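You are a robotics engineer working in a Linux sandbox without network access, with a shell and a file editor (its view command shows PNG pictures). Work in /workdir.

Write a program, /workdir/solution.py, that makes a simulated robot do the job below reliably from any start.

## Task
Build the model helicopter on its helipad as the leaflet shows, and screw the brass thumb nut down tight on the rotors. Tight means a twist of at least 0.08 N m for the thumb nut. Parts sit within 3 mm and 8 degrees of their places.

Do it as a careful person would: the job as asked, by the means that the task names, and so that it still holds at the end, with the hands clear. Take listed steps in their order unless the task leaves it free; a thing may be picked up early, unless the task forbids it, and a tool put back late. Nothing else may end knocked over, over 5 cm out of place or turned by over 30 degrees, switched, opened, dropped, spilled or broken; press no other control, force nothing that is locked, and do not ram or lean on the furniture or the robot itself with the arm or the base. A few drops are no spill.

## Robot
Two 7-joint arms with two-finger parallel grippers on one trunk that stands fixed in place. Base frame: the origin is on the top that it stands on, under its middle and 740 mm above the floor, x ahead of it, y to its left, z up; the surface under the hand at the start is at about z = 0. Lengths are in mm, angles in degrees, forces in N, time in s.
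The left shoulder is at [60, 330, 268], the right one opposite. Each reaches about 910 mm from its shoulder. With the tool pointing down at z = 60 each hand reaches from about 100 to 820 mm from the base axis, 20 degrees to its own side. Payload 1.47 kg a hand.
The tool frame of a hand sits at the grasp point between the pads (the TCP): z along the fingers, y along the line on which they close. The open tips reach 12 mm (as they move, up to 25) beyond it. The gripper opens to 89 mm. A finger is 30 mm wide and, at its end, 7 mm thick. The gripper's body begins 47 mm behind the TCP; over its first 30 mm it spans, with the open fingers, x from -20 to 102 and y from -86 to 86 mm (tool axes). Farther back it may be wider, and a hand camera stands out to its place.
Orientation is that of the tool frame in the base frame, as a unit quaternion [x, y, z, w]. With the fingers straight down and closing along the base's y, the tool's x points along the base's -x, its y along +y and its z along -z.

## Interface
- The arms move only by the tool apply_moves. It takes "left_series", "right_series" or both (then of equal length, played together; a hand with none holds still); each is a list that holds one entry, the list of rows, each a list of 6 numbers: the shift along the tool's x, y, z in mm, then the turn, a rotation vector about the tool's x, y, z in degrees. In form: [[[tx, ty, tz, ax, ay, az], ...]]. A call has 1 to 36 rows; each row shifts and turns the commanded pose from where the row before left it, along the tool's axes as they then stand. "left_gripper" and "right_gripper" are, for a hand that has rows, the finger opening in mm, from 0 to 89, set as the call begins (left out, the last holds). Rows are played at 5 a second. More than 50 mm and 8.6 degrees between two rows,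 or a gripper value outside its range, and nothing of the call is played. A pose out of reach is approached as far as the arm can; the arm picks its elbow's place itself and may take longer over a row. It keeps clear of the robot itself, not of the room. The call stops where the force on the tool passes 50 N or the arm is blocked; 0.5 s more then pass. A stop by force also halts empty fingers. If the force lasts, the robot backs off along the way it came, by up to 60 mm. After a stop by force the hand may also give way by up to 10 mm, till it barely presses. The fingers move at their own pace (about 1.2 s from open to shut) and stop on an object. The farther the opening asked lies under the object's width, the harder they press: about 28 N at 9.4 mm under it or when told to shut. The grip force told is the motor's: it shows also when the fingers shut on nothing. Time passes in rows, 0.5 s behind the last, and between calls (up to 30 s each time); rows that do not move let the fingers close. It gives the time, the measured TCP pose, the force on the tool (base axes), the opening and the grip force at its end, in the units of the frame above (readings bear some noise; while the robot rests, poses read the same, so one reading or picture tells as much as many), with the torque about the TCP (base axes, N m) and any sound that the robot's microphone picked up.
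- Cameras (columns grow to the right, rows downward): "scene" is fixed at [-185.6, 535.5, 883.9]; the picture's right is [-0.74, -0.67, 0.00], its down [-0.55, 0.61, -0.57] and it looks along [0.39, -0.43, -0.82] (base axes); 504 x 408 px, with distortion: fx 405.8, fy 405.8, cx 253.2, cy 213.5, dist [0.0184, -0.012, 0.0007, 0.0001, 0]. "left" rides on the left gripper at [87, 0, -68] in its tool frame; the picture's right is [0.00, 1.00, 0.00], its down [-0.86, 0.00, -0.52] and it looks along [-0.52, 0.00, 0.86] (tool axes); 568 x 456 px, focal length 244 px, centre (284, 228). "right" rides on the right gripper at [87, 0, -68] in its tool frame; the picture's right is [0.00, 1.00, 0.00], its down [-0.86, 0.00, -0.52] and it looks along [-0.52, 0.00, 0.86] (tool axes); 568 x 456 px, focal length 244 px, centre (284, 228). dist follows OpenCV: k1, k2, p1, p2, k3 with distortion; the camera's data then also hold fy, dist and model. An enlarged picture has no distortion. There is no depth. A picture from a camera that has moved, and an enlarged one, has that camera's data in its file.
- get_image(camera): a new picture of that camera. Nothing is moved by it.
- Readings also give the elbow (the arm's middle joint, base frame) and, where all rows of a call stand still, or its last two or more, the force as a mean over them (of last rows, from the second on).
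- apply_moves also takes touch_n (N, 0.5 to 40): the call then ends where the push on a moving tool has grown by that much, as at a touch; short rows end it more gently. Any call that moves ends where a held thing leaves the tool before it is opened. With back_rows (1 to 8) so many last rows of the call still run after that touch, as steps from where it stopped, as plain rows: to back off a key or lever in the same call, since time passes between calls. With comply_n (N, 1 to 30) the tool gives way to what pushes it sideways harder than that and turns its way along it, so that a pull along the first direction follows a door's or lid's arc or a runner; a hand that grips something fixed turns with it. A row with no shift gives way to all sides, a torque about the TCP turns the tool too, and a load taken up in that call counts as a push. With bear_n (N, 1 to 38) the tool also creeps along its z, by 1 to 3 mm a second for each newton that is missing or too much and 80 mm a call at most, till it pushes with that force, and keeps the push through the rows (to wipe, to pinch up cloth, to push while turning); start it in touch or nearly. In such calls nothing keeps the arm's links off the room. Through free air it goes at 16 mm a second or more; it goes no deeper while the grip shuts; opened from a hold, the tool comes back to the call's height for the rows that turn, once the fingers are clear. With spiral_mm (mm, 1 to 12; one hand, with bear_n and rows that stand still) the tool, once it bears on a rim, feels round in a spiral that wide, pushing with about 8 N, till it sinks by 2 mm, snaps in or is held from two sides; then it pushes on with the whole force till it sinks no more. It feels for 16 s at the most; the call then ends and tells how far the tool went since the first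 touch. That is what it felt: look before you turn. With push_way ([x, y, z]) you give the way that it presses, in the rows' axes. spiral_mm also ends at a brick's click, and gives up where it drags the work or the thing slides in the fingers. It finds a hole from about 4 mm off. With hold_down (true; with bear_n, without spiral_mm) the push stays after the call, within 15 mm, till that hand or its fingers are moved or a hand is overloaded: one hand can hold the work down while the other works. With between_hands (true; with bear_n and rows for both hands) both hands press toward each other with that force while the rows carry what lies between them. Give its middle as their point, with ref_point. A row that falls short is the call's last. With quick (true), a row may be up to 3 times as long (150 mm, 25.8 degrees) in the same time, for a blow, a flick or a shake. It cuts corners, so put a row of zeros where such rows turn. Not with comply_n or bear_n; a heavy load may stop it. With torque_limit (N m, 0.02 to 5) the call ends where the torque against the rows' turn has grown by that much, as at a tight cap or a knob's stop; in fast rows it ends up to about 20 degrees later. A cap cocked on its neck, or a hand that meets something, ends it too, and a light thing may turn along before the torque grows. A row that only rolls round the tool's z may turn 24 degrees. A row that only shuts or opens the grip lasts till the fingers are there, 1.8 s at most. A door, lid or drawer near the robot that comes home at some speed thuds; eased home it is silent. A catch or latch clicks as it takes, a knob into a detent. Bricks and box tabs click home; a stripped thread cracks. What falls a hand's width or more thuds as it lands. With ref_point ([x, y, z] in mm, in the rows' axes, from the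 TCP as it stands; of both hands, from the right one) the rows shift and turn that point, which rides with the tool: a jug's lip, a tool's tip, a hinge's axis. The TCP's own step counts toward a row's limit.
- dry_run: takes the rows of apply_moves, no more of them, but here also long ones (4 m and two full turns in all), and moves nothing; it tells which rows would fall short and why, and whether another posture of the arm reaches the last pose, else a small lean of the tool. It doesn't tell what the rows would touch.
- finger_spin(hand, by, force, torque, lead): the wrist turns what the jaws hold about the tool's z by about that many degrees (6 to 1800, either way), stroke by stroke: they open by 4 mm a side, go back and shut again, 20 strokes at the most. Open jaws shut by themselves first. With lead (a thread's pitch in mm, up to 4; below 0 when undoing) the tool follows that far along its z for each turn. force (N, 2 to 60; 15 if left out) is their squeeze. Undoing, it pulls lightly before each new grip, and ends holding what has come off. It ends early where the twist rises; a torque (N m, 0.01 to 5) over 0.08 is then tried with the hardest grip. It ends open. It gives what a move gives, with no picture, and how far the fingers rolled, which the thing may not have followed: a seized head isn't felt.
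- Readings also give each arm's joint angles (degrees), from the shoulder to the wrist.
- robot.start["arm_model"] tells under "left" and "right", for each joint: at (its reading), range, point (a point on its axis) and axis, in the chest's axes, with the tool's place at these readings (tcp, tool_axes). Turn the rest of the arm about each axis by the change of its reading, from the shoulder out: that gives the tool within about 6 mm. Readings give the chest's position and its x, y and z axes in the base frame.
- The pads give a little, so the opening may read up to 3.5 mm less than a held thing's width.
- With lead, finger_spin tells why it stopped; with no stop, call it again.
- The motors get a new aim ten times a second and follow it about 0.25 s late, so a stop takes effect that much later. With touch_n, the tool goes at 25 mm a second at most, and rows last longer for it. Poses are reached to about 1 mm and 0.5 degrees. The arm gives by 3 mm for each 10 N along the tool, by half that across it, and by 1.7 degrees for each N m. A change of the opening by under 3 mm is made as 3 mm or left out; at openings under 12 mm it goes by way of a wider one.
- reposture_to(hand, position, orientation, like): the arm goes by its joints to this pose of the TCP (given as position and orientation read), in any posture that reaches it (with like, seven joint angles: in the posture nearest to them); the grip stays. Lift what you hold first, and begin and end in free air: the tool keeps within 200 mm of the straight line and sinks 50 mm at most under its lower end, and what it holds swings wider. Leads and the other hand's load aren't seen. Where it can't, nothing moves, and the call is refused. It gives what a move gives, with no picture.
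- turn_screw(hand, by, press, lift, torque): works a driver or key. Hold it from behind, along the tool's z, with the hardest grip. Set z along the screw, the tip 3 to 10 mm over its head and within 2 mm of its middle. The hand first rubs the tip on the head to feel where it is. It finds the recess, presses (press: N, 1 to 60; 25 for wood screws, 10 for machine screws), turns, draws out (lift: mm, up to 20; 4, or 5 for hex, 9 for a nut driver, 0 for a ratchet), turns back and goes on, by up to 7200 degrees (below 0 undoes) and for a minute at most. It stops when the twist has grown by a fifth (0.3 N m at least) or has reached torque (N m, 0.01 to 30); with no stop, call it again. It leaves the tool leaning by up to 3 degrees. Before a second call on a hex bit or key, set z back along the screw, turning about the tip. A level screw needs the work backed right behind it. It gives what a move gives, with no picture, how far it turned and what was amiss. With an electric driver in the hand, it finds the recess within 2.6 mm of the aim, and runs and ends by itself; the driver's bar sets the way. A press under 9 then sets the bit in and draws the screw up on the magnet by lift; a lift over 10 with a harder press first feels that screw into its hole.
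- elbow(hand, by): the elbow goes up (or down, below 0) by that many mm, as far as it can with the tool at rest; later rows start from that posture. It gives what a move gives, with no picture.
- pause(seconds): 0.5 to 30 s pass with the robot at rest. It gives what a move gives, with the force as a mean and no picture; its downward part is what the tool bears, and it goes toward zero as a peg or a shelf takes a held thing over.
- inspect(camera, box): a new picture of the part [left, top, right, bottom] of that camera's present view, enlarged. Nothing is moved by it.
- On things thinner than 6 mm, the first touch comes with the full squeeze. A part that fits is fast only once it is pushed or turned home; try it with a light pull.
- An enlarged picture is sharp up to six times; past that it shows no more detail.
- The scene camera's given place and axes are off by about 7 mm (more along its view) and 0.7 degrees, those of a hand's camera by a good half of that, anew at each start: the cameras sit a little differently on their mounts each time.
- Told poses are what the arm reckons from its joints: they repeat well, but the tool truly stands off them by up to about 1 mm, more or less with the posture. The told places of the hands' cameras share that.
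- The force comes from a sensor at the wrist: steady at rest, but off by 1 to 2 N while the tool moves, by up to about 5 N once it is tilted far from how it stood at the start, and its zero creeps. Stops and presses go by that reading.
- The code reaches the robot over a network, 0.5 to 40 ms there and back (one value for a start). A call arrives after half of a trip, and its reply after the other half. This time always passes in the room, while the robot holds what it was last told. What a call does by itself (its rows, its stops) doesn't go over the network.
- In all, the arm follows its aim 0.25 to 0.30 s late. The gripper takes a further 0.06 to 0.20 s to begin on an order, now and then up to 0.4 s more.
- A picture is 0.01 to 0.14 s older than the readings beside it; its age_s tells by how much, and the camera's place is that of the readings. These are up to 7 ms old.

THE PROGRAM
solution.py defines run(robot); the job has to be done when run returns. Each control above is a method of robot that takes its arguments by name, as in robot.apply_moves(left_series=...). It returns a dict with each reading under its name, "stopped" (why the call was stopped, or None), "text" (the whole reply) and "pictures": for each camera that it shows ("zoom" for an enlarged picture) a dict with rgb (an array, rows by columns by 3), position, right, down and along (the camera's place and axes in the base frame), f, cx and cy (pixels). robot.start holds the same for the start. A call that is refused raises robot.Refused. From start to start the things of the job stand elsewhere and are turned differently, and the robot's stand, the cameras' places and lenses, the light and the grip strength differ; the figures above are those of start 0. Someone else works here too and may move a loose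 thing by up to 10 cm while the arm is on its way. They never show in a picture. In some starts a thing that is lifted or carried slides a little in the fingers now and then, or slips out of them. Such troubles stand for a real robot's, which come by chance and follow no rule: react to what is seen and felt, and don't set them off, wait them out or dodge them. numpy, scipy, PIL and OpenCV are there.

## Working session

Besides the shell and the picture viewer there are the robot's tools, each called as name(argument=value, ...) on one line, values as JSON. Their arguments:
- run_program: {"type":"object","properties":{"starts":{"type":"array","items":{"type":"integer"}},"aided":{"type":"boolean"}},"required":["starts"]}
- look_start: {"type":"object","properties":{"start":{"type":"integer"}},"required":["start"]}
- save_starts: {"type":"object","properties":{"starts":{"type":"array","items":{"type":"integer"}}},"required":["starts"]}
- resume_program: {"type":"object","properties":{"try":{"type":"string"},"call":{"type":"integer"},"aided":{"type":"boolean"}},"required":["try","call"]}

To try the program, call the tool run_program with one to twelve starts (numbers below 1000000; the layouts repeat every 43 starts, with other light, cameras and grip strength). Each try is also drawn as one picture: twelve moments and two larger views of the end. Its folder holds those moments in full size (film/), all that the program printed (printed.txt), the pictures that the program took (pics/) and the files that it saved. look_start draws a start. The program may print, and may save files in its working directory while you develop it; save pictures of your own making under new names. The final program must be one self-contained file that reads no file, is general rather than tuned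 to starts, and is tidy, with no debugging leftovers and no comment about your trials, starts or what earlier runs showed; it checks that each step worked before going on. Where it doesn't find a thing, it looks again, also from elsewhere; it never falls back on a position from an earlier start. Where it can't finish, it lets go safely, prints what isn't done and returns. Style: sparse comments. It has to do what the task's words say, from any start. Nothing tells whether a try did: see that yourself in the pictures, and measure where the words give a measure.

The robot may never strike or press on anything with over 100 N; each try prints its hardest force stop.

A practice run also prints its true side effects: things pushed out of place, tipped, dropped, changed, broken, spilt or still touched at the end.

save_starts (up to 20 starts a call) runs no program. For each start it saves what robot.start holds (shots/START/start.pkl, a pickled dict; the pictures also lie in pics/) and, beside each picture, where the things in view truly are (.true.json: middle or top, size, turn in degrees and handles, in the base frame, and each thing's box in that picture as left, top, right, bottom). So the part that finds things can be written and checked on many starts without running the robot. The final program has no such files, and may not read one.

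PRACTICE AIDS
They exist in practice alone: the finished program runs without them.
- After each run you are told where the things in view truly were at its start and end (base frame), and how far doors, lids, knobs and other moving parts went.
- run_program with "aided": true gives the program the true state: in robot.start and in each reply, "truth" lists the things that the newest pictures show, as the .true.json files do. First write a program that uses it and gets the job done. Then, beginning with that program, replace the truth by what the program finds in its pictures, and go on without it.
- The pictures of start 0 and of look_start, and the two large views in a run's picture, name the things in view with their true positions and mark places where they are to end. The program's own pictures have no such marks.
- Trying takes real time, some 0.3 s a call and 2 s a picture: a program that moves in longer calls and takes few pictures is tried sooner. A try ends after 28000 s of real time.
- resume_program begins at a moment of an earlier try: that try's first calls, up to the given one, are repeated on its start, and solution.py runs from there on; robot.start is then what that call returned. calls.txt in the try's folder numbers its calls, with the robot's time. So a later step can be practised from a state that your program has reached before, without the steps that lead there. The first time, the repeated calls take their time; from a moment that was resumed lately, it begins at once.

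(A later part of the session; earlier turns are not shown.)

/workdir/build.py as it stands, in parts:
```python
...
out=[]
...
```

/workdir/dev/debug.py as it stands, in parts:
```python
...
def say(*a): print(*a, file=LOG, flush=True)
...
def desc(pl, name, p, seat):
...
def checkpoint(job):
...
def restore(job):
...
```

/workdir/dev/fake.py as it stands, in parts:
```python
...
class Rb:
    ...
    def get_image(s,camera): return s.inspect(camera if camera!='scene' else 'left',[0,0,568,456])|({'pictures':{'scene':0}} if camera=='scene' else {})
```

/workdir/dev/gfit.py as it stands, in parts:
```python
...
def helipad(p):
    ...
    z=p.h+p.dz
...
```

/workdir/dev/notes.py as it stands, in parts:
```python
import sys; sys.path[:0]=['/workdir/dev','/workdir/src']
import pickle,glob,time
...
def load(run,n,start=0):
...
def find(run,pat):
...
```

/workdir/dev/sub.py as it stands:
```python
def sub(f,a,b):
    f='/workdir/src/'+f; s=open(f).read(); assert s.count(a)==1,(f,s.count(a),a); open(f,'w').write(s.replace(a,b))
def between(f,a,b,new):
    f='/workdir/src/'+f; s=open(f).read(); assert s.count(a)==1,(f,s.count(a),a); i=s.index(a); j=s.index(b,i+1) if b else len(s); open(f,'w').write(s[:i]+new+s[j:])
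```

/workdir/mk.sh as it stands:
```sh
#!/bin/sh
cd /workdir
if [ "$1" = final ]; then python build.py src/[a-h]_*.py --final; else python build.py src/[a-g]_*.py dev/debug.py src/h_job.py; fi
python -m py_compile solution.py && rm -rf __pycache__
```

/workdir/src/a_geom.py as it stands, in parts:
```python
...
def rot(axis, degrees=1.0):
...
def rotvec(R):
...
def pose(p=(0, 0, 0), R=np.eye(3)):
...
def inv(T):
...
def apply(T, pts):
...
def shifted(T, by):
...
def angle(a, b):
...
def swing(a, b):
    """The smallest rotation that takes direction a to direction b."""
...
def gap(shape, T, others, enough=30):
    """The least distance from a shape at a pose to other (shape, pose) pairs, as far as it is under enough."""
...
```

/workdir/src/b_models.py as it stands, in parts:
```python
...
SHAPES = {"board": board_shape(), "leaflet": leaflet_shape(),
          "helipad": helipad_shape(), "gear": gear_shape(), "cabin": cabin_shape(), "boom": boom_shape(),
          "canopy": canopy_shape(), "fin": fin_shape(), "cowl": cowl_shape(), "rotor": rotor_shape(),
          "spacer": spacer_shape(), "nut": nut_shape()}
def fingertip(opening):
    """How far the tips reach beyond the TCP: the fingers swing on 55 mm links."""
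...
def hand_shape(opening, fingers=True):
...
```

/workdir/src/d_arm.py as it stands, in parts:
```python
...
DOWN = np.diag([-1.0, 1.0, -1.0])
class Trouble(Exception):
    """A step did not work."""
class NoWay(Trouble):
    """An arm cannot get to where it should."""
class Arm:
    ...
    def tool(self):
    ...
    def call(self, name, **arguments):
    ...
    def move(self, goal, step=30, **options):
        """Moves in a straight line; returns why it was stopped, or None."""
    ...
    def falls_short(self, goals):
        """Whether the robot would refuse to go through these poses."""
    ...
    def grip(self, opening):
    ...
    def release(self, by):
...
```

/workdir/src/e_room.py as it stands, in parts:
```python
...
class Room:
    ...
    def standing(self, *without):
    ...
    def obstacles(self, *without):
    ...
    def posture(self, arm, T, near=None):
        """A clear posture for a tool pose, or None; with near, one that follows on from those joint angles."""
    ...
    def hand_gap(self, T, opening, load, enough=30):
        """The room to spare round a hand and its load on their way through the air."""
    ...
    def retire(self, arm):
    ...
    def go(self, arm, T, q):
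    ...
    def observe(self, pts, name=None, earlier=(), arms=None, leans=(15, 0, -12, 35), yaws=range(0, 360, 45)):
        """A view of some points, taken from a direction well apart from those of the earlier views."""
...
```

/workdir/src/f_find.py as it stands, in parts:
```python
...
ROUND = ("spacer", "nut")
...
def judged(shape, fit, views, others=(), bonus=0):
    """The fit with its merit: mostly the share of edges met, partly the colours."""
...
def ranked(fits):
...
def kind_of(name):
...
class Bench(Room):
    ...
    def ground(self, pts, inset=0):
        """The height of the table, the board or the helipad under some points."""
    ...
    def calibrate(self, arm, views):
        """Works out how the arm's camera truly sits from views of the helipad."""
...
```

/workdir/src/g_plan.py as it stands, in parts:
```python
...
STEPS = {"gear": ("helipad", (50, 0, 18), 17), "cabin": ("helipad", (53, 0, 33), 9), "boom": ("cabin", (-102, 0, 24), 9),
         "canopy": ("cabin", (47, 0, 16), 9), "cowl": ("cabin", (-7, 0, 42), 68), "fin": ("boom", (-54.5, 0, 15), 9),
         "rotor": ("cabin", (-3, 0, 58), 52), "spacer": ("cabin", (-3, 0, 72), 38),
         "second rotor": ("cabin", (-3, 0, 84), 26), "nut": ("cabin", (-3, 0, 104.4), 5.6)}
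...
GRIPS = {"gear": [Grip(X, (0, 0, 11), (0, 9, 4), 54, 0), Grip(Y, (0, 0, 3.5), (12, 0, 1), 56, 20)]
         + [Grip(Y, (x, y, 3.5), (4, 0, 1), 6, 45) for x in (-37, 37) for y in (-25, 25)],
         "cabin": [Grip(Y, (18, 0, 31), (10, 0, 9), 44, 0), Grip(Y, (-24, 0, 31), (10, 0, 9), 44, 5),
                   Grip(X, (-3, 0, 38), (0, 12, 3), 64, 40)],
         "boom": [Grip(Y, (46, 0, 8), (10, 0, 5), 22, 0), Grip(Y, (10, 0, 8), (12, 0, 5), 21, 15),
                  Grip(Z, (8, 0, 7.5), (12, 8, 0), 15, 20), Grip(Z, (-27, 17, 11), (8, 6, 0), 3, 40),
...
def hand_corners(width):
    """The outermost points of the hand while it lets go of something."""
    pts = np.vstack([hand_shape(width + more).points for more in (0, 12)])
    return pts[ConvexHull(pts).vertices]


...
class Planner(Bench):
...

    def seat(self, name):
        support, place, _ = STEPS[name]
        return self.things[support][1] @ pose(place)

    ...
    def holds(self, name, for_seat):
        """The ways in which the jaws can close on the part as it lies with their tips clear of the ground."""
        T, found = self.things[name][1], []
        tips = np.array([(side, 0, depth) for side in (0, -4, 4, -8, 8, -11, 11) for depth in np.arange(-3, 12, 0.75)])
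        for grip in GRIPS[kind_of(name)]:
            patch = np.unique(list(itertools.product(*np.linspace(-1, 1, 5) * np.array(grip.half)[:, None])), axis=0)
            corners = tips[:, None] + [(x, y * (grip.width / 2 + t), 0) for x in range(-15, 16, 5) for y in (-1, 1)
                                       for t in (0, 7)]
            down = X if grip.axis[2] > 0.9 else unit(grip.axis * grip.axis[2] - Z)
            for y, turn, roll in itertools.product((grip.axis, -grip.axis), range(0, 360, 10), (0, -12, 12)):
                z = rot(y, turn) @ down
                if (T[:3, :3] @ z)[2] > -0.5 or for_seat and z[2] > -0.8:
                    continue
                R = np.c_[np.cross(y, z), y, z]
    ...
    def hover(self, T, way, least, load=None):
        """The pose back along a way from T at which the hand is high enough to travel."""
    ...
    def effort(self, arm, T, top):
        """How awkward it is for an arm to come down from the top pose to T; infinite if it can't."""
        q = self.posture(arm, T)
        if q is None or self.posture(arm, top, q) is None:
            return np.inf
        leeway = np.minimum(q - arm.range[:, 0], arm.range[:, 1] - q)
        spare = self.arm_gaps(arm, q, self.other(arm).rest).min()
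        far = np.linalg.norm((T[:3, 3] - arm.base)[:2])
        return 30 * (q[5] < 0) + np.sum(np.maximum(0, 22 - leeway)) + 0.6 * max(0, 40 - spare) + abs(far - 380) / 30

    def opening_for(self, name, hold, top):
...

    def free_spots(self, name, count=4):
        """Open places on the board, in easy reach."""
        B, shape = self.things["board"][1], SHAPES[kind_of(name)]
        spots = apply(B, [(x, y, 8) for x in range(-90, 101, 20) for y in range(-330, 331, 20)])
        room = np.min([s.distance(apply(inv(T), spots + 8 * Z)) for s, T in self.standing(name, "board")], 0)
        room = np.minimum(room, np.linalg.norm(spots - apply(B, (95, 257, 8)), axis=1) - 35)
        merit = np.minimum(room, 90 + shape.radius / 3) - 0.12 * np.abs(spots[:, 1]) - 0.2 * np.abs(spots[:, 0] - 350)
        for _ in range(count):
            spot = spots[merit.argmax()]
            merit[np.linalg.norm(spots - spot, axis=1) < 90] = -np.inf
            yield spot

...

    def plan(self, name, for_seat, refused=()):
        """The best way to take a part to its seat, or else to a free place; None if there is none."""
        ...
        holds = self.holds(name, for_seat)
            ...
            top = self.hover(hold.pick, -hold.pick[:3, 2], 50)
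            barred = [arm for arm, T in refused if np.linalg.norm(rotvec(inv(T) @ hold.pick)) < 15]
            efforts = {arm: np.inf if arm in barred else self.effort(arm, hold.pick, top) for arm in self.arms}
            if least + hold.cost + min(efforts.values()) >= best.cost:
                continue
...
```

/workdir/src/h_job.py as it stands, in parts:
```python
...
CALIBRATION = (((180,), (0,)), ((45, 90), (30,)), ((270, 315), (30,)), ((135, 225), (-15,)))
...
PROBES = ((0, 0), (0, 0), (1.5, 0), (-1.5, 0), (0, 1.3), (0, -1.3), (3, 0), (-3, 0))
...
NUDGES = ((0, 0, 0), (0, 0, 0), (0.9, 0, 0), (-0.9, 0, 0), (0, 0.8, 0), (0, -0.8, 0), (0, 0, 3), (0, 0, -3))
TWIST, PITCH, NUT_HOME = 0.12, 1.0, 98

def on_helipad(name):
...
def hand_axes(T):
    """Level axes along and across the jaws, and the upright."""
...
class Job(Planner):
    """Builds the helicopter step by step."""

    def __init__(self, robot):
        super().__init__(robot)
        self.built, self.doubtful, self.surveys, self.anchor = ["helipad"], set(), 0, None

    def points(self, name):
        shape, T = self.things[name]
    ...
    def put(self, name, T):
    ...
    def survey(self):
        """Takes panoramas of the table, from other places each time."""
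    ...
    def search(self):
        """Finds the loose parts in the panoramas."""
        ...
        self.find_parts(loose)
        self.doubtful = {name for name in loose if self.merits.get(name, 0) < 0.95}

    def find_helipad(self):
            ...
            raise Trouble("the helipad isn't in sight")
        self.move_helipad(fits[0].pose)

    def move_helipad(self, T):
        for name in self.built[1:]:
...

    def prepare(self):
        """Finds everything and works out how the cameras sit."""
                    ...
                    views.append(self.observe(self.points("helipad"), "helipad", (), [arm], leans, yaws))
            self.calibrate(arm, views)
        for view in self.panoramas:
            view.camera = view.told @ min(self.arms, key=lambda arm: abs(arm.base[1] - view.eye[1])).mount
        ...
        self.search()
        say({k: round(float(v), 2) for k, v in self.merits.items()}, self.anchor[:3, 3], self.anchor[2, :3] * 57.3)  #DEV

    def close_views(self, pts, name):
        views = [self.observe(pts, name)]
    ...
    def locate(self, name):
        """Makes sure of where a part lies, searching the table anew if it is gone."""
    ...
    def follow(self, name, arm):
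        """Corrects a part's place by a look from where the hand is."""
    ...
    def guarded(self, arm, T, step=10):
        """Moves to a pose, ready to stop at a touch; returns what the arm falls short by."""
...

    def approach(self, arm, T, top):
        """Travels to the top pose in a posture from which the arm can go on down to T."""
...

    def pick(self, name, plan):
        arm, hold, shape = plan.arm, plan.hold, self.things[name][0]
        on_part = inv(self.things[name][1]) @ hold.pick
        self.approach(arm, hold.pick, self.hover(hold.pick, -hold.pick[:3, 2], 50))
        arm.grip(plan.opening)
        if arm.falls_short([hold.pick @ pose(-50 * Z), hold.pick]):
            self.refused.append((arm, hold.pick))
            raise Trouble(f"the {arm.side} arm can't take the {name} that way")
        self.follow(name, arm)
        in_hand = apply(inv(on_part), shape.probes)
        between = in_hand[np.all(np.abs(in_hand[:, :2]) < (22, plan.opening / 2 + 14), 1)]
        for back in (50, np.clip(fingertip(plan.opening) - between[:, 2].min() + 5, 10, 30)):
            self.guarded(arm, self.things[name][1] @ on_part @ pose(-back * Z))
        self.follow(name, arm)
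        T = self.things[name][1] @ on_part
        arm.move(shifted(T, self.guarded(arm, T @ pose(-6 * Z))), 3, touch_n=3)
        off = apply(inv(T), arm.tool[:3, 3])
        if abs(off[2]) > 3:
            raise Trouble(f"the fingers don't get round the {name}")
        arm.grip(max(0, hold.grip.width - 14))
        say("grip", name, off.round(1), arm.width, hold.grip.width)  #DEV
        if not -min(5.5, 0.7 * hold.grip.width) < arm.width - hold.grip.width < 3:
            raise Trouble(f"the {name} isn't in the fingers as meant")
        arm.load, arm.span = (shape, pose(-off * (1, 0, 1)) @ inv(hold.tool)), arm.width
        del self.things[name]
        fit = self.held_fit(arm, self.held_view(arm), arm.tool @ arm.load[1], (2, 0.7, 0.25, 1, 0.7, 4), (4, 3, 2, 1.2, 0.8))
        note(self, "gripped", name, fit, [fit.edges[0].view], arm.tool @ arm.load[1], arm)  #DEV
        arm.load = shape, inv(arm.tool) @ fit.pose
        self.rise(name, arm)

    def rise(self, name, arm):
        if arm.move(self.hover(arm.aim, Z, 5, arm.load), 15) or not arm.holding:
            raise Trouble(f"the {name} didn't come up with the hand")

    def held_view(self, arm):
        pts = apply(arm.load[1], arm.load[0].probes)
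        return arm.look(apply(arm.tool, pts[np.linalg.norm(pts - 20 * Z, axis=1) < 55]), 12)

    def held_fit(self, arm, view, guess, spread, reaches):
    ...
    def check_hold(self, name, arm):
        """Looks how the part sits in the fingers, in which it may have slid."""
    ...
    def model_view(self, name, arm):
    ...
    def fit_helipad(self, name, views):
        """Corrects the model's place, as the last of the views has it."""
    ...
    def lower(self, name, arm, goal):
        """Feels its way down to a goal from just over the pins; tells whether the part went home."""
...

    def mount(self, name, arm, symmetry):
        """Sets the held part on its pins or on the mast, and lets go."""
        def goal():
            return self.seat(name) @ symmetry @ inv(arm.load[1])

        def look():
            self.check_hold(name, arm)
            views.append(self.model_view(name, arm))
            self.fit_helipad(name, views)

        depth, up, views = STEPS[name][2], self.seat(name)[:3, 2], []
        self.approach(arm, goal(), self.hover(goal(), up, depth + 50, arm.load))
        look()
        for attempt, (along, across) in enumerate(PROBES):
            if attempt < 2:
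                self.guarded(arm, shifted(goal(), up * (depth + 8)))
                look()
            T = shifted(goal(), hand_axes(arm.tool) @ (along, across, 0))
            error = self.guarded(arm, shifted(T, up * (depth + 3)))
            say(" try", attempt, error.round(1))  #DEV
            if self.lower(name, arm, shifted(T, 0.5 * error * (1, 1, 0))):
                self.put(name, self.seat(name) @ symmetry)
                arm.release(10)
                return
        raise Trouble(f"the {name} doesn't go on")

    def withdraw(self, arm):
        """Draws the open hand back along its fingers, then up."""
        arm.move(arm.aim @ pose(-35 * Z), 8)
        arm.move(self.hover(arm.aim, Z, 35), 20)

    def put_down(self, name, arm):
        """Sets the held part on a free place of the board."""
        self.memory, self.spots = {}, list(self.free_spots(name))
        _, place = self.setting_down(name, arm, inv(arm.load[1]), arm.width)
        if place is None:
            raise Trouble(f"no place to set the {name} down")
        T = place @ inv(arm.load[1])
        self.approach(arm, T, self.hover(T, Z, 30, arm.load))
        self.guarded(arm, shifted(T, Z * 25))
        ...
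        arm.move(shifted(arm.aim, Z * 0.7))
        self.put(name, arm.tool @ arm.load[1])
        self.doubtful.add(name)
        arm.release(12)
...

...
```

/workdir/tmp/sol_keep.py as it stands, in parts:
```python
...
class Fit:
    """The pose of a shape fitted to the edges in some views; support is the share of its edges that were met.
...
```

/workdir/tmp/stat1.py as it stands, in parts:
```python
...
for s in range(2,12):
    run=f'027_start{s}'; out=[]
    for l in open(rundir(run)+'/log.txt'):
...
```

```bash
cd /workdir; cp -r src tmp/src_027; cat > tmp/ed4.py <<'E'
import sys; sys.path.insert(0,'/workdir/dev')
from sub import *
sub('g_plan.py','for more in (0, 12)])','for more in (0, 6)])')
sub('g_plan.py','''    def seat(self, name):''','''    def __init__(self, robot):
        super().__init__(robot)
        self.memory, self.spots, self.setbacks = {}, [], []

    def seat(self, name):''')
sub('g_plan.py','''        for grip in GRIPS[kind_of(name)]:
''','''        for grip in (grip for grip in GRIPS[kind_of(name)] if grip.cost <= 40 or not for_seat):
''')
sub('g_plan.py','''        return 30 * (q[5] < 0) + np.sum(np.maximum(0, 22 - leeway)) + 0.6 * max(0, 40 - spare) + abs(far - 380) / 30
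''','''        failed = [inv(T) @ other for by, other in self.setbacks if by is arm]
        cost = 70 * sum(np.linalg.norm(rotvec(D)) < 20 and np.linalg.norm(D[:3, 3]) < 30 for D in failed)
        return cost + 30 * (q[5] < 0) + np.sum(np.maximum(0, 22 - leeway)) + 0.6 * max(0, 40 - spare) + abs(far - 380) / 30
''')
sub('g_plan.py','def plan(self, name, for_seat, refused=()):','def plan(self, name, for_seat):')
sub('g_plan.py','''            barred = [arm for arm, T in refused if np.linalg.norm(rotvec(inv(T) @ hold.pick)) < 15]
            efforts = {arm: np.inf if arm in barred else self.effort(arm, hold.pick, top) for arm in self.arms}
''','''            efforts = {arm: self.effort(arm, hold.pick, top) for arm in self.arms}
''')
sub('g_plan.py','''    def free_spots(''','''    def reach(self, poses, opening, without):
        """The handiest arm and pose, out of some poses, for an open hand that comes from above."""
        self.memory, options = {}, []
        for T in poses:
            spare = gap(hand_shape(round(opening)), T, self.obstacles(*without), 12)
            options += [(self.effort(arm, T, shifted(T, Z * 70)) - spare, len(options) + i, arm, T)
                        for i, arm in enumerate(self.arms) if spare > 2]
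        if not options or np.isinf(min(options)[0]):
            raise Trouble(f"no hand can get to the {without[0]}")
        return min(options)[2:]

    def free_spots(''')
E
python tmp/ed4.py; python - <<'E'
import sys; sys.path.insert(0,'/workdir/dev')
from sub import *
f='h_job.py'
sub(f,'''TWIST, PITCH, NUT_HOME''','''# These parts sit close by a wall of the cabin, and come down this far from their seats till they are past its top.
STANDOFF = {"boom": -4, "canopy": 4}
TWIST, PITCH, NUT_HOME''')
sub(f,'''        self.built, self.doubtful, self.surveys, self.anchor = ["helipad"], set(), 0, None
''','''        self.built, self.doubtful, self.shifted, self.surveys, self.anchor = ["helipad"], set(), set(), 0, None
''')
sub(f,'''        self.doubtful = {name for name in loose if self.merits.get(name, 0) < 0.95}
''','''        self.doubtful = {name for name in loose if self.merits.get(name, 0) < 0.95 or kind_of(name) == "rotor"}
''')
sub(f,'''            self.calibrate(arm, views)
''','''            while len(views) < len(CALIBRATION):
                views.append(self.observe(self.points("helipad"), "helipad", views, [arm]))
            self.calibrate(arm, views)
''')
sub(f,'''self.anchor[2, :3] * 57.3)  #DEV
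''','''self.anchor[2, :3] * 57.3)  #DEV
        return True
''')
sub(f,'''        self.move_helipad(fits[0].pose)
''','''        self.move_helipad(fits[0].pose)
        self.anchor = fits[0].pose
''')
between(f,'    def approach(','    def pick(','''    @contextlib.contextmanager
    def attempting(self, arm, T):
        """Makes the planner shy of a pose at which something goes wrong."""
        try:
            yield
        except Trouble:
            self.setbacks.append((arm, T))
            raise

    def approach(self, arm, T, top):
        """Travels to the top pose in a posture from which the arm can go on down to T."""
        low = self.posture(arm, T)
        q = self.posture(arm, top) if low is None else self.posture(arm, top, low)
        try:
            if q is None:
                raise NoWay(f"the {arm.side} arm has no posture for that")
            self.go(arm, top, q)
            if arm.falls_short([shifted(T, (top - T)[:3, 3] / 2), T]):
                raise NoWay(f"the {arm.side} arm can't get down there")
        except NoWay:
            self.setbacks += [(arm, T)] * 3
            raise

''')
between(f,'    def pick(','    def held_view(','''    def pick(self, name, plan):
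        arm, hold, shape = plan.arm, plan.hold, self.things[name][0]
        on_part = inv(self.things[name][1]) @ hold.pick
        self.approach(arm, hold.pick, self.hover(hold.pick, -hold.pick[:3, 2], 50))
        arm.grip(plan.opening)
        self.follow(name, arm)
        in_hand = apply(inv(on_part), shape.probes)
        between = in_hand[np.all(np.abs(in_hand[:, :2]) < (22, plan.opening / 2 + 14), 1)]
        with self.attempting(arm, hold.pick):
            for back in (50, np.clip(fingertip(plan.opening) - between[:, 2].min() + 5, 10, 30)):
                self.guarded(arm, self.things[name][1] @ on_part @ pose(-back * Z))
        self.follow(name, arm)
        T = self.things[name][1] @ on_part
        with self.attempting(arm, hold.pick):
            arm.move(shifted(T, self.guarded(arm, T @ pose(-6 * Z))), 3, touch_n=3)
            off = apply(inv(T), arm.tool[:3, 3])
            if abs(off[2]) > 3:
                raise Trouble(f"the fingers don't get round the {name}")
            arm.grip(max(0, hold.grip.width - 14))
            say("grip", name, off.round(1), arm.width, hold.grip.width)  #DEV
            if not -min(5.5, 0.7 * hold.grip.width) < arm.width - hold.grip.width < 3:
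                raise Trouble(f"the {name} isn't in the fingers as meant")
        arm.load, arm.span = (shape, pose(-off * (1, 0, 1)) @ inv(hold.tool)), arm.width
        del self.things[name]
        fit = self.held_fit(arm, self.held_view(arm), arm.tool @ arm.load[1], (2, 0.7, 0.25, 1, 0.7, 4), (4, 3, 2, 1.2, 0.8))
        note(self, "gripped", name, fit, [fit.edges[0].view], arm.tool @ arm.load[1], arm)  #DEV
        arm.load = shape, inv(arm.tool) @ fit.pose
        self.rise(name, arm)

    def rise(self, name, arm):
        """Lifts a part straight up till it is clear of everything."""
        heights = [self.hover(arm.aim, Z, 5, arm.load)]
        heights += [shifted(heights[0], Z * more) for more in range(10, 130, 10)]
        T = next((T for T in heights if gap(arm.load[0], T @ arm.load[1], self.standing(), 8) >= 8), heights[0])
        if arm.move(T, 15) or not arm.holding:
            raise Trouble(f"the {name} didn't come up with the hand")

''')
between(f,'    def mount(','    def put_down(','''    def mount(self, name, arm, symmetry):
        """Sets the held part on its pins or on the mast, and lets go."""
        def goal(height=0, standoff=0):
            return self.seat(name) @ pose((standoff, 0, height)) @ symmetry @ inv(arm.load[1])

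        def look():
            self.check_hold(name, arm)
            views.append(self.model_view(name, arm))
            self.fit_helipad(name, views)

        depth, standoff, views = STEPS[name][2], STANDOFF.get(name, 0), []
        self.approach(arm, goal(), self.hover(goal(0, standoff), self.seat(name)[:3, 2], depth + 50, arm.load))
        look()
        with self.attempting(arm, goal()):
            for attempt, (along, across) in enumerate(PROBES):
                if attempt < 2:
                    self.guarded(arm, goal(depth + 8, standoff))
                    look()
                probe = hand_axes(arm.tool) @ (along, across, 0)
                T = shifted(goal(depth + 3), probe)
                stopped = arm.move(T, 10, touch_n=4)
                error = (T - arm.tool)[:3, 3] * (1, 1, 0)
                say(" try", attempt, error.round(1), stopped and stopped[:60])  #DEV
                if not arm.holding:
                    raise Trouble(f"the {name} has slipped out")
                if stopped or np.linalg.norm(error) > 3.5:
                    arm.move(goal(depth + 8, standoff), 5)
                elif self.lower(name, arm, shifted(goal(), probe + error / 2)):
                    self.put(name, self.seat(name))
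                    arm.release(10)
                    return
            raise Trouble(f"the {name} doesn't go on")

    def withdraw(self, arm):
        """Draws the open hand back along its fingers, then up."""
        arm.move(arm.aim @ pose(-35 * Z), 8)
        arm.move(self.hover(arm.aim, Z, 35), 20)

''')
between(f,'        self.put(name, arm.tool @ arm.load[1])\n        self.doubtful.add(name)',None,'''        self.let_go(name, arm)

    def let_go(self, name, arm):
        """Opens the fingers little by little, so that a leaning part eases down."""
        self.put(name, arm.tool @ arm.load[1])
        self.doubtful.add(name)
        arm.release(5)
        arm.move(arm.aim @ pose(-10 * Z), 2.5)
        arm.release(8)
        self.withdraw(arm)

    def seat_views(self, name):
        return self.close_views(apply(self.seat(name), SHAPES[kind_of(name)].points), name)

    def sits(self, name, views):
        """Whether the views show the part down on its seat; its place is noted also where it has stuck higher up."""
        def fitted(height, yaw):
            fit = Fit(shape, seat @ pose(Z * height, rot(Z, yaw)), views, (3, 2, 1.2, 0.8), (0.3, 0.3, 0.5, 0.7, 0.7, 4),
                      others=others, pivot=np.zeros(3))
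            fit.off = inv(seat) @ fit.pose
            return judged(shape, fit, views, others, 0.06 * (fit.off[2, 3] < 2.5))

        self.fit_helipad(name, views)
        shape, seat, others = SHAPES[kind_of(name)], self.seat(name), self.standing(name, "board")
        yaws = range(-88, 92, 4) if kind_of(name) == "rotor" else (0,)
        yaw = max(yaws, key=lambda yaw: fitted(0, yaw).merit)
        fit = ranked(fitted(height, yaw) for height in np.arange(0, STEPS[name][2] + 1, 4.5))[0]
        note(self, "sits %.2f" % fit.merit, name, fit, views, seat)  #DEV
        if fit.merit < 0.78:
            return False
        down = np.linalg.norm(fit.off[:3, 3]) < 2.5 and angle(fit.off[:3, 2], Z) < 5
        yaw = rotvec(fit.off)[2] * (name not in ROUND)
        self.put(name, seat @ pose(R=rot(Z, yaw)) if down else fit.pose)
        return down and abs(yaw) < (15 if kind_of(name) == "rotor" else 5)

    def choose(self, name):
        """The plan for a part, and whether it leads to the seat rather than to a better place to take it from."""
        direct = self.plan(name, True)
        if direct and direct.cost < (150 if name in self.shifted else 75):
            return direct, True
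        aside = self.plan(name, False)
        if direct and not (aside and aside.cost + 40 < direct.cost):
            return direct, True
        if not aside:
            raise Trouble(f"no way to take hold of the {name}")
        return aside, False

    def add(self, name):
        """Has one go at a part; tells whether it is on."""
        if name in self.doubtful:
            near = name not in self.things or np.linalg.norm((self.things[name][1] - self.seat(name))[:2, 3]) < 90
            if near and self.sits(name, self.seat_views(name)):
                return True
        self.locate(name)
        plan, for_seat = self.choose(name)
        say("==", name, desc(self, name, plan, for_seat), self.arms[0].readings["clock"])  #DEV
        self.pick(name, plan)
        if not for_seat:
            self.put_down(name, plan.arm)
            self.shifted.add(name)
            return False
        self.mount(name, plan.arm, plan.goal)
        self.doubtful.add(name)
        self.withdraw(plan.arm)
        return self.sits(name, [self.model_view(name, plan.arm)])

    def come_down(self, name, poses, opening, *without):
        """Brings an open hand down round a part of the model, to one of some poses on the helipad."""
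        arm, T = self.reach([self.things["helipad"][1] @ T for T in poses], opening, (name, *without))
        on_pad = inv(self.things["helipad"][1]) @ T
        self.approach(arm, T, shifted(T, Z * 70))
        arm.grip(opening)
        self.fit_helipad(name, [self.model_view(name, arm)])
        with self.attempting(arm, T):
            T = self.things["helipad"][1] @ on_pad
            self.guarded(arm, shifted(T, self.guarded(arm, shifted(T, Z * 40))), 4)
        return arm

    def pinch(self, name, spots, width, opening, *without):
        """Lines parts up with the helipad by closing the jaws to their width, with the tips at one of some spots."""
        poses = [pose(on_helipad(name) + spot + Z * fingertip(width), rot(Z, yaw) @ DOWN) for spot in spots for yaw in (0, 180)]
        arm = self.come_down(name, poses, opening, *without)
        arm.grip(width + 1.2)
        arm.release(10)
        self.withdraw(arm)

    def align_tail(self, name):
        """Takes up the boom's play on its pins; tells whether the tail is straight."""
        if name in self.doubtful:
            self.sits(name, self.seat_views(name))
        aside = (inv(self.things["helipad"][1]) @ self.things[name][1])[1, 3]
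        say("tail %.1f" % aside)  #DEV
        if abs(aside) < 1.6:
            return True
        self.doubtful.add(name)
        self.pinch(name, [(3, 0, 2)], 14, 32)
        return False

    def skew(self, views):
        """How far, in degrees, the rotors stand turned from the fuselage at the most."""
        for name in ROTORS:
            self.sits(name, views)
        say("skew", [round(rotvec(inv(self.seat(name)) @ self.things[name][1])[2], 1) for name in ROTORS])  #DEV
        return max(abs(rotvec(inv(self.seat(name)) @ self.things[name][1])[2]) for name in ROTORS)

    def align_rotors(self, name):
        """Turns the rotors along the fuselage; tells whether they are."""
        skew = self.skew(self.seat_views(name))
        if skew < 2.5:
            return True
        self.pinch(ROTORS[0], [(-60, 0, 1), (60, 0, 1)], 12.8, min(80, 26 + 2.7 * skew), ROTORS[1])
        return False

    def over_nut(self):
        top = (inv(self.things["helipad"][1]) @ self.things["nut"][1])[:3, 3] + Z * (4.5 + fingertip(26))
        return self.come_down("nut", [pose(top, rot(Z, yaw) @ DOWN) for yaw in range(0, 360, 30)], 40)

    def spin(self, arm, by):
        """Turns the nut and keeps track of its height; returns why the turning ended early, or None."""
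        reply = arm.call("finger_spin", hand=arm.side, by=by, lead=np.sign(by) * PITCH, torque=TWIST if by > 0 else 4 * TWIST)
        arm.aim = arm.tool
        say({k: v for k, v in reply.items() if k[:4] not in ("left", "righ", "text", "ches", "trut", "pict")}, (inv(self.seat("nut")) @ arm.tool)[:3, 3].round(1))  #DEV
        sunk = np.sign(by) * abs(reply["fingers rolled"]) / 360 * PITCH
        self.put("nut", self.things["nut"][1] @ pose(-Z * min(sunk, self.nut_gap())))
        return reply["stopped"]

    def nut_gap(self):
        return (inv(self.things["cabin"][1]) @ self.things["nut"][1])[2, 3] - NUT_HOME

    def fasten(self, name):
        """Runs the nut down the mast; tells whether it is tight, on rotors that are straight."""
        if name in self.doubtful:
            self.measure_nut(self.seat_views(name))
        arm, stopped = self.over_nut(), None
        for _ in range(5):
            stopped = self.spin(arm, 720)
            if stopped:
                break
            T = self.things[name][1]
            self.guarded(arm, pose(apply(T, Z * (4.5 + fingertip(26))), swing(arm.tool[:3, 2], -T[:3, 2]) @ arm.tool[:3, :3]), 3)
        self.withdraw(arm)
        views = self.seat_views(ROTORS[1])
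        skew = self.skew(views)
        self.measure_nut(views)
        if stopped and "torque asked" not in stopped:
            raise Trouble(f"the nut was held up: {stopped}")
        if stopped and (self.nut_gap() > 2 or skew > 6):
            arm = self.over_nut()
            self.spin(arm, -120)
            self.withdraw(arm)
            self.persist(self.align_rotors, ROTORS[1], 4)
            return False
        return bool(stopped)

    def measure_nut(self, views):
        self.fit_helipad("nut", views)
        shape, seat, others = SHAPES["nut"], self.seat("nut"), self.standing("nut", "board")
        fit = ranked(judged(shape, Fit(shape, seat @ pose(-Z * sunk), views, (2.5, 1.5, 1, 0.8), (0.5, 0.5, 2, 0.5, 0.5, 0.1),
                                       others=others), views, others) for sunk in (0, 3.2, 6.4))[0]
        note(self, "nut %.2f" % fit.merit, "nut", fit, views, seat)  #DEV
        if fit.merit < 0.7:
            raise Trouble("the nut isn't seen on the mast")
        self.put("nut", seat @ pose(Z * (inv(seat) @ fit.pose)[2, 3]))
        self.doubtful.discard("nut")

    def recover(self, name):
        """Brings the hands back to free air, empty."""
        self.doubtful.add(name)
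        self.arms[0].call("pause", seconds=0.5)
        for arm in self.arms:
            arm.aim = arm.tool
            if arm.holding:
                self.rise(name, arm)
                self.put_down(name, arm)
            elif arm.load:
                below = (arm.tool @ arm.load[1])[:3, 3]
                self.put(name, pose((*below[:2], self.ground(below)), (arm.tool @ arm.load[1])[:3, :3]))
                arm.load = None
            if self.hover(arm.aim, Z, 0)[2, 3] > arm.aim[2, 3] + 5 or self.hand_gap(arm.tool, arm.width, None) < 10:
                arm.release(8)
                self.withdraw(arm)
        if "helipad" in self.doubtful and self.play < 1:
            self.survey()
            self.find_helipad()
            self.search()
            self.doubtful.add(name)

    def persist(self, step, name, goes):
        """Repeats a step till it has worked."""
        troubled, self.setbacks = False, []
        for _ in range(goes):
            try:
                if troubled:
                    self.recover(name)
                troubled = False
                if step(name):
                    self.doubtful.discard(name)
                    return
            except Trouble as trouble:
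                print(f"{str(trouble)[:110]}; trying again")
                say("!!", trouble)  #DEV
                troubled = True
        raise Trouble(f"the {name} could not be got right")

    def leave(self, name):
        """Sets down what is still held and takes the arms out of the way."""
        with contextlib.suppress(Trouble):
            self.recover(name)
        for arm in self.arms:
            with contextlib.suppress(Trouble):
                if arm.holding:
                    arm.move(shifted(arm.tool, -Z * arm.tool[2, 3]), 5, touch_n=3)
                    self.let_go(name, arm)
                self.retire(arm)

    def build(self):
        if restore(self): return self.go_on()  #DEV
        self.persist(self.prepare, "helipad", 4)
        checkpoint(self); self.go_on()  #DEV
    def go_on(self):  #DEV
        for name in STEPS:
            if name in self.built: continue  #DEV
            self.persist(self.add, name, 20)
            self.built.append(name)
            if name == "cabin":
                self.floor = 62
            if name == "fin":
                with contextlib.suppress(Trouble):
                    self.persist(self.align_tail, name, 3)
            checkpoint(self)  #DEV
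        self.persist(self.align_rotors, ROTORS[1], 6)
        self.persist(self.fasten, "nut", 6)


def run(robot):
    job = Job(robot)
    try:
        job.build()
        print("The helicopter is built and its nut is tight.")
    except Trouble as trouble:
        missing = [name for name in STEPS if name not in job.built]
        print(f"Not finished: {trouble}. Still to do: {', '.join(missing + ['tightening the nut'])}.")
    job.leave(next((name for name in STEPS if name not in job.built), "nut"))
    report(job)  #DEV
''')
sub(f,'def prepare(self):','def prepare(self, name):')
sub(f,'TWIST, PITCH, NUT_HOME =','ROTORS = ("rotor", "second rotor")\nTWIST, PITCH, NUT_HOME =')
E
cat >> dev/debug.py <<'E'
def report(job):
    seen = {}
    for c in ("scene", "left", "right"):
        for t in job.arms[0].robot.get_image(camera=c).get("truth") or []: seen[t["name"], tuple(t["centre"])] = t
    pad = next((t for t in seen.values() if t["name"] == "helipad"), None)
    if pad is None: return
    P = job.things["helipad"][1]; out = []
    names = {"landing gear": "gear", "tail boom": "boom", "tail fin": "fin", "engine cowl": "cowl", "rotor spacer": "spacer", "thumb nut": "nut"}
    for t in seen.values():
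        k = names.get(t["name"], t["name"]); at = (np.array(t["centre"]) - pad["centre"]) @ P[:3, :3] + SHAPES["helipad"].middle
        if k == "rotor" and at[2] > 111: k = "second rotor"
        if k not in STEPS: continue
        d = at - on_helipad(k) - SHAPES[kind_of(k)].middle + (k == "nut") * 6.4 * Z; yaw = (t["yaw"] - pad["yaw"] + 180) % 360 - 180
        if kind_of(k) in ("gear", "rotor"): yaw = (yaw + 90) % 180 - 90
        out.append(f"{k[-7:]} {np.linalg.norm(d):.1f}/{0 if k in ROUND else yaw:.0f}" + ("/TILT" if abs(t["tilt"] - pad["tilt"]) > 4 else ""))
    say("TRUTH", len(out), "; ".join(out), "clock", job.arms[0].readings["clock"])
E
./mk.sh; cat > tmp/sits1.py <<'E'
import sys; sys.path.insert(0,'/workdir/dev')
from notes import *
import collections
R=collections.defaultdict(lambda:([],[])); last=[0]
def note(job,tag,name,fit,*a,**k):
    if tag.startswith('sits'): last[0]=fit
h_job.note=note; order=list(STEPS)
for s in map(int,sys.argv[1:]):
    run=f'027_start{s}'
    for n in find(run,' sits '):
        j,d,vs=load(run,n); name=d['name']
        ok=j.sits(name,list(vs)); R[name][0].append(('%.2f'%last[0].merit).replace('0.','.')+('' if ok else '!h%.0f'%last[0].off[2,3])+('y%.0f'%rotvec(last[0].off)[2] if abs(rotvec(last[0].off)[2])>2.5 and name not in ROUND else ''))
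        j.built.append(name); nx=order[order.index(name)+1]; ok=j.sits(nx,list(vs)); R[nx][1].append(('%.2f'%last[0].merit).replace('0.','.')+('!' if ok else ''))
for k,(a,b) in R.items(): print(k,*a,'|',*b)
E
export OMP_NUM_THREADS=1 OPENBLAS_NUM_THREADS=1; time (python tmp/sits1.py 2 3 4 5 6 > tmp/o1.txt 2>&1 & python tmp/sits1.py 7 8 9 10 11 > tmp/o2.txt 2>&1; wait); cat tmp/o1.txt tmp/o2.txt
```

```text
gear 1.15 1.07 .94 1.17 1.00 |
cabin 1.26 1.22 1.14 1.23 1.16 | .39 .34 .36 .39 .36
boom 1.26 1.31 1.19 1.27 1.24 | .58 .50 .53 .49 .57
canopy 1.20 1.21 1.17 1.08 1.09 | .06 .06 .06 .06 .06
cowl 1.31 1.26 1.22 1.21 1.26 | .91 .45 .30 .46 .71
fin 1.13 1.21 1.19 1.19 1.15 | .06 .06 .06 .06 .06
rotor 1.20 1.20 1.24 1.19 1.17y4 1.12y4 | .50 .78 .40 .40 .42
spacer 1.18 1.09 1.13 1.07 | .70 .65 .65 .71 .61 .62
second rotor 1.22 1.15 1.14 1.19 | .46 .51 .42 .66
nut | .39 .31 .27 .29
gear 1.12 1.04 1.09 1.06 1.01 |
cabin 1.13 1.09 1.07 1.09 1.17 | .40 .35 .40 .42 .38
boom 1.26 1.22 1.28 1.14 1.26 | .58 .42 .51 .06 .42
canopy 1.13 1.07 1.05 1.03 1.13 | .06 .06 .06 .06 .06
cowl 1.25 1.27 1.20 1.06 1.21 | .44 .36 .46 .48 .48
fin 1.14 1.13 1.18 1.15 1.20 | .46 .46 .48 .06 .06
rotor 1.15 1.16 1.03 1.18 1.13 | .35 .24 .42 .42 .50
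spacer 1.11 1.07 1.06 1.19 .89 1.10 1.05 1.02 | .58 .66 .56 .51 .68
second rotor 1.14 1.11 1.12y-5 1.18 1.13 | .54 .38 .67 .44 .45 .66 .38 .52
nut | .33 .31 .29 .25 .24
real	0m43.930s
user	1m17.924s
sys	0m0.610s
```

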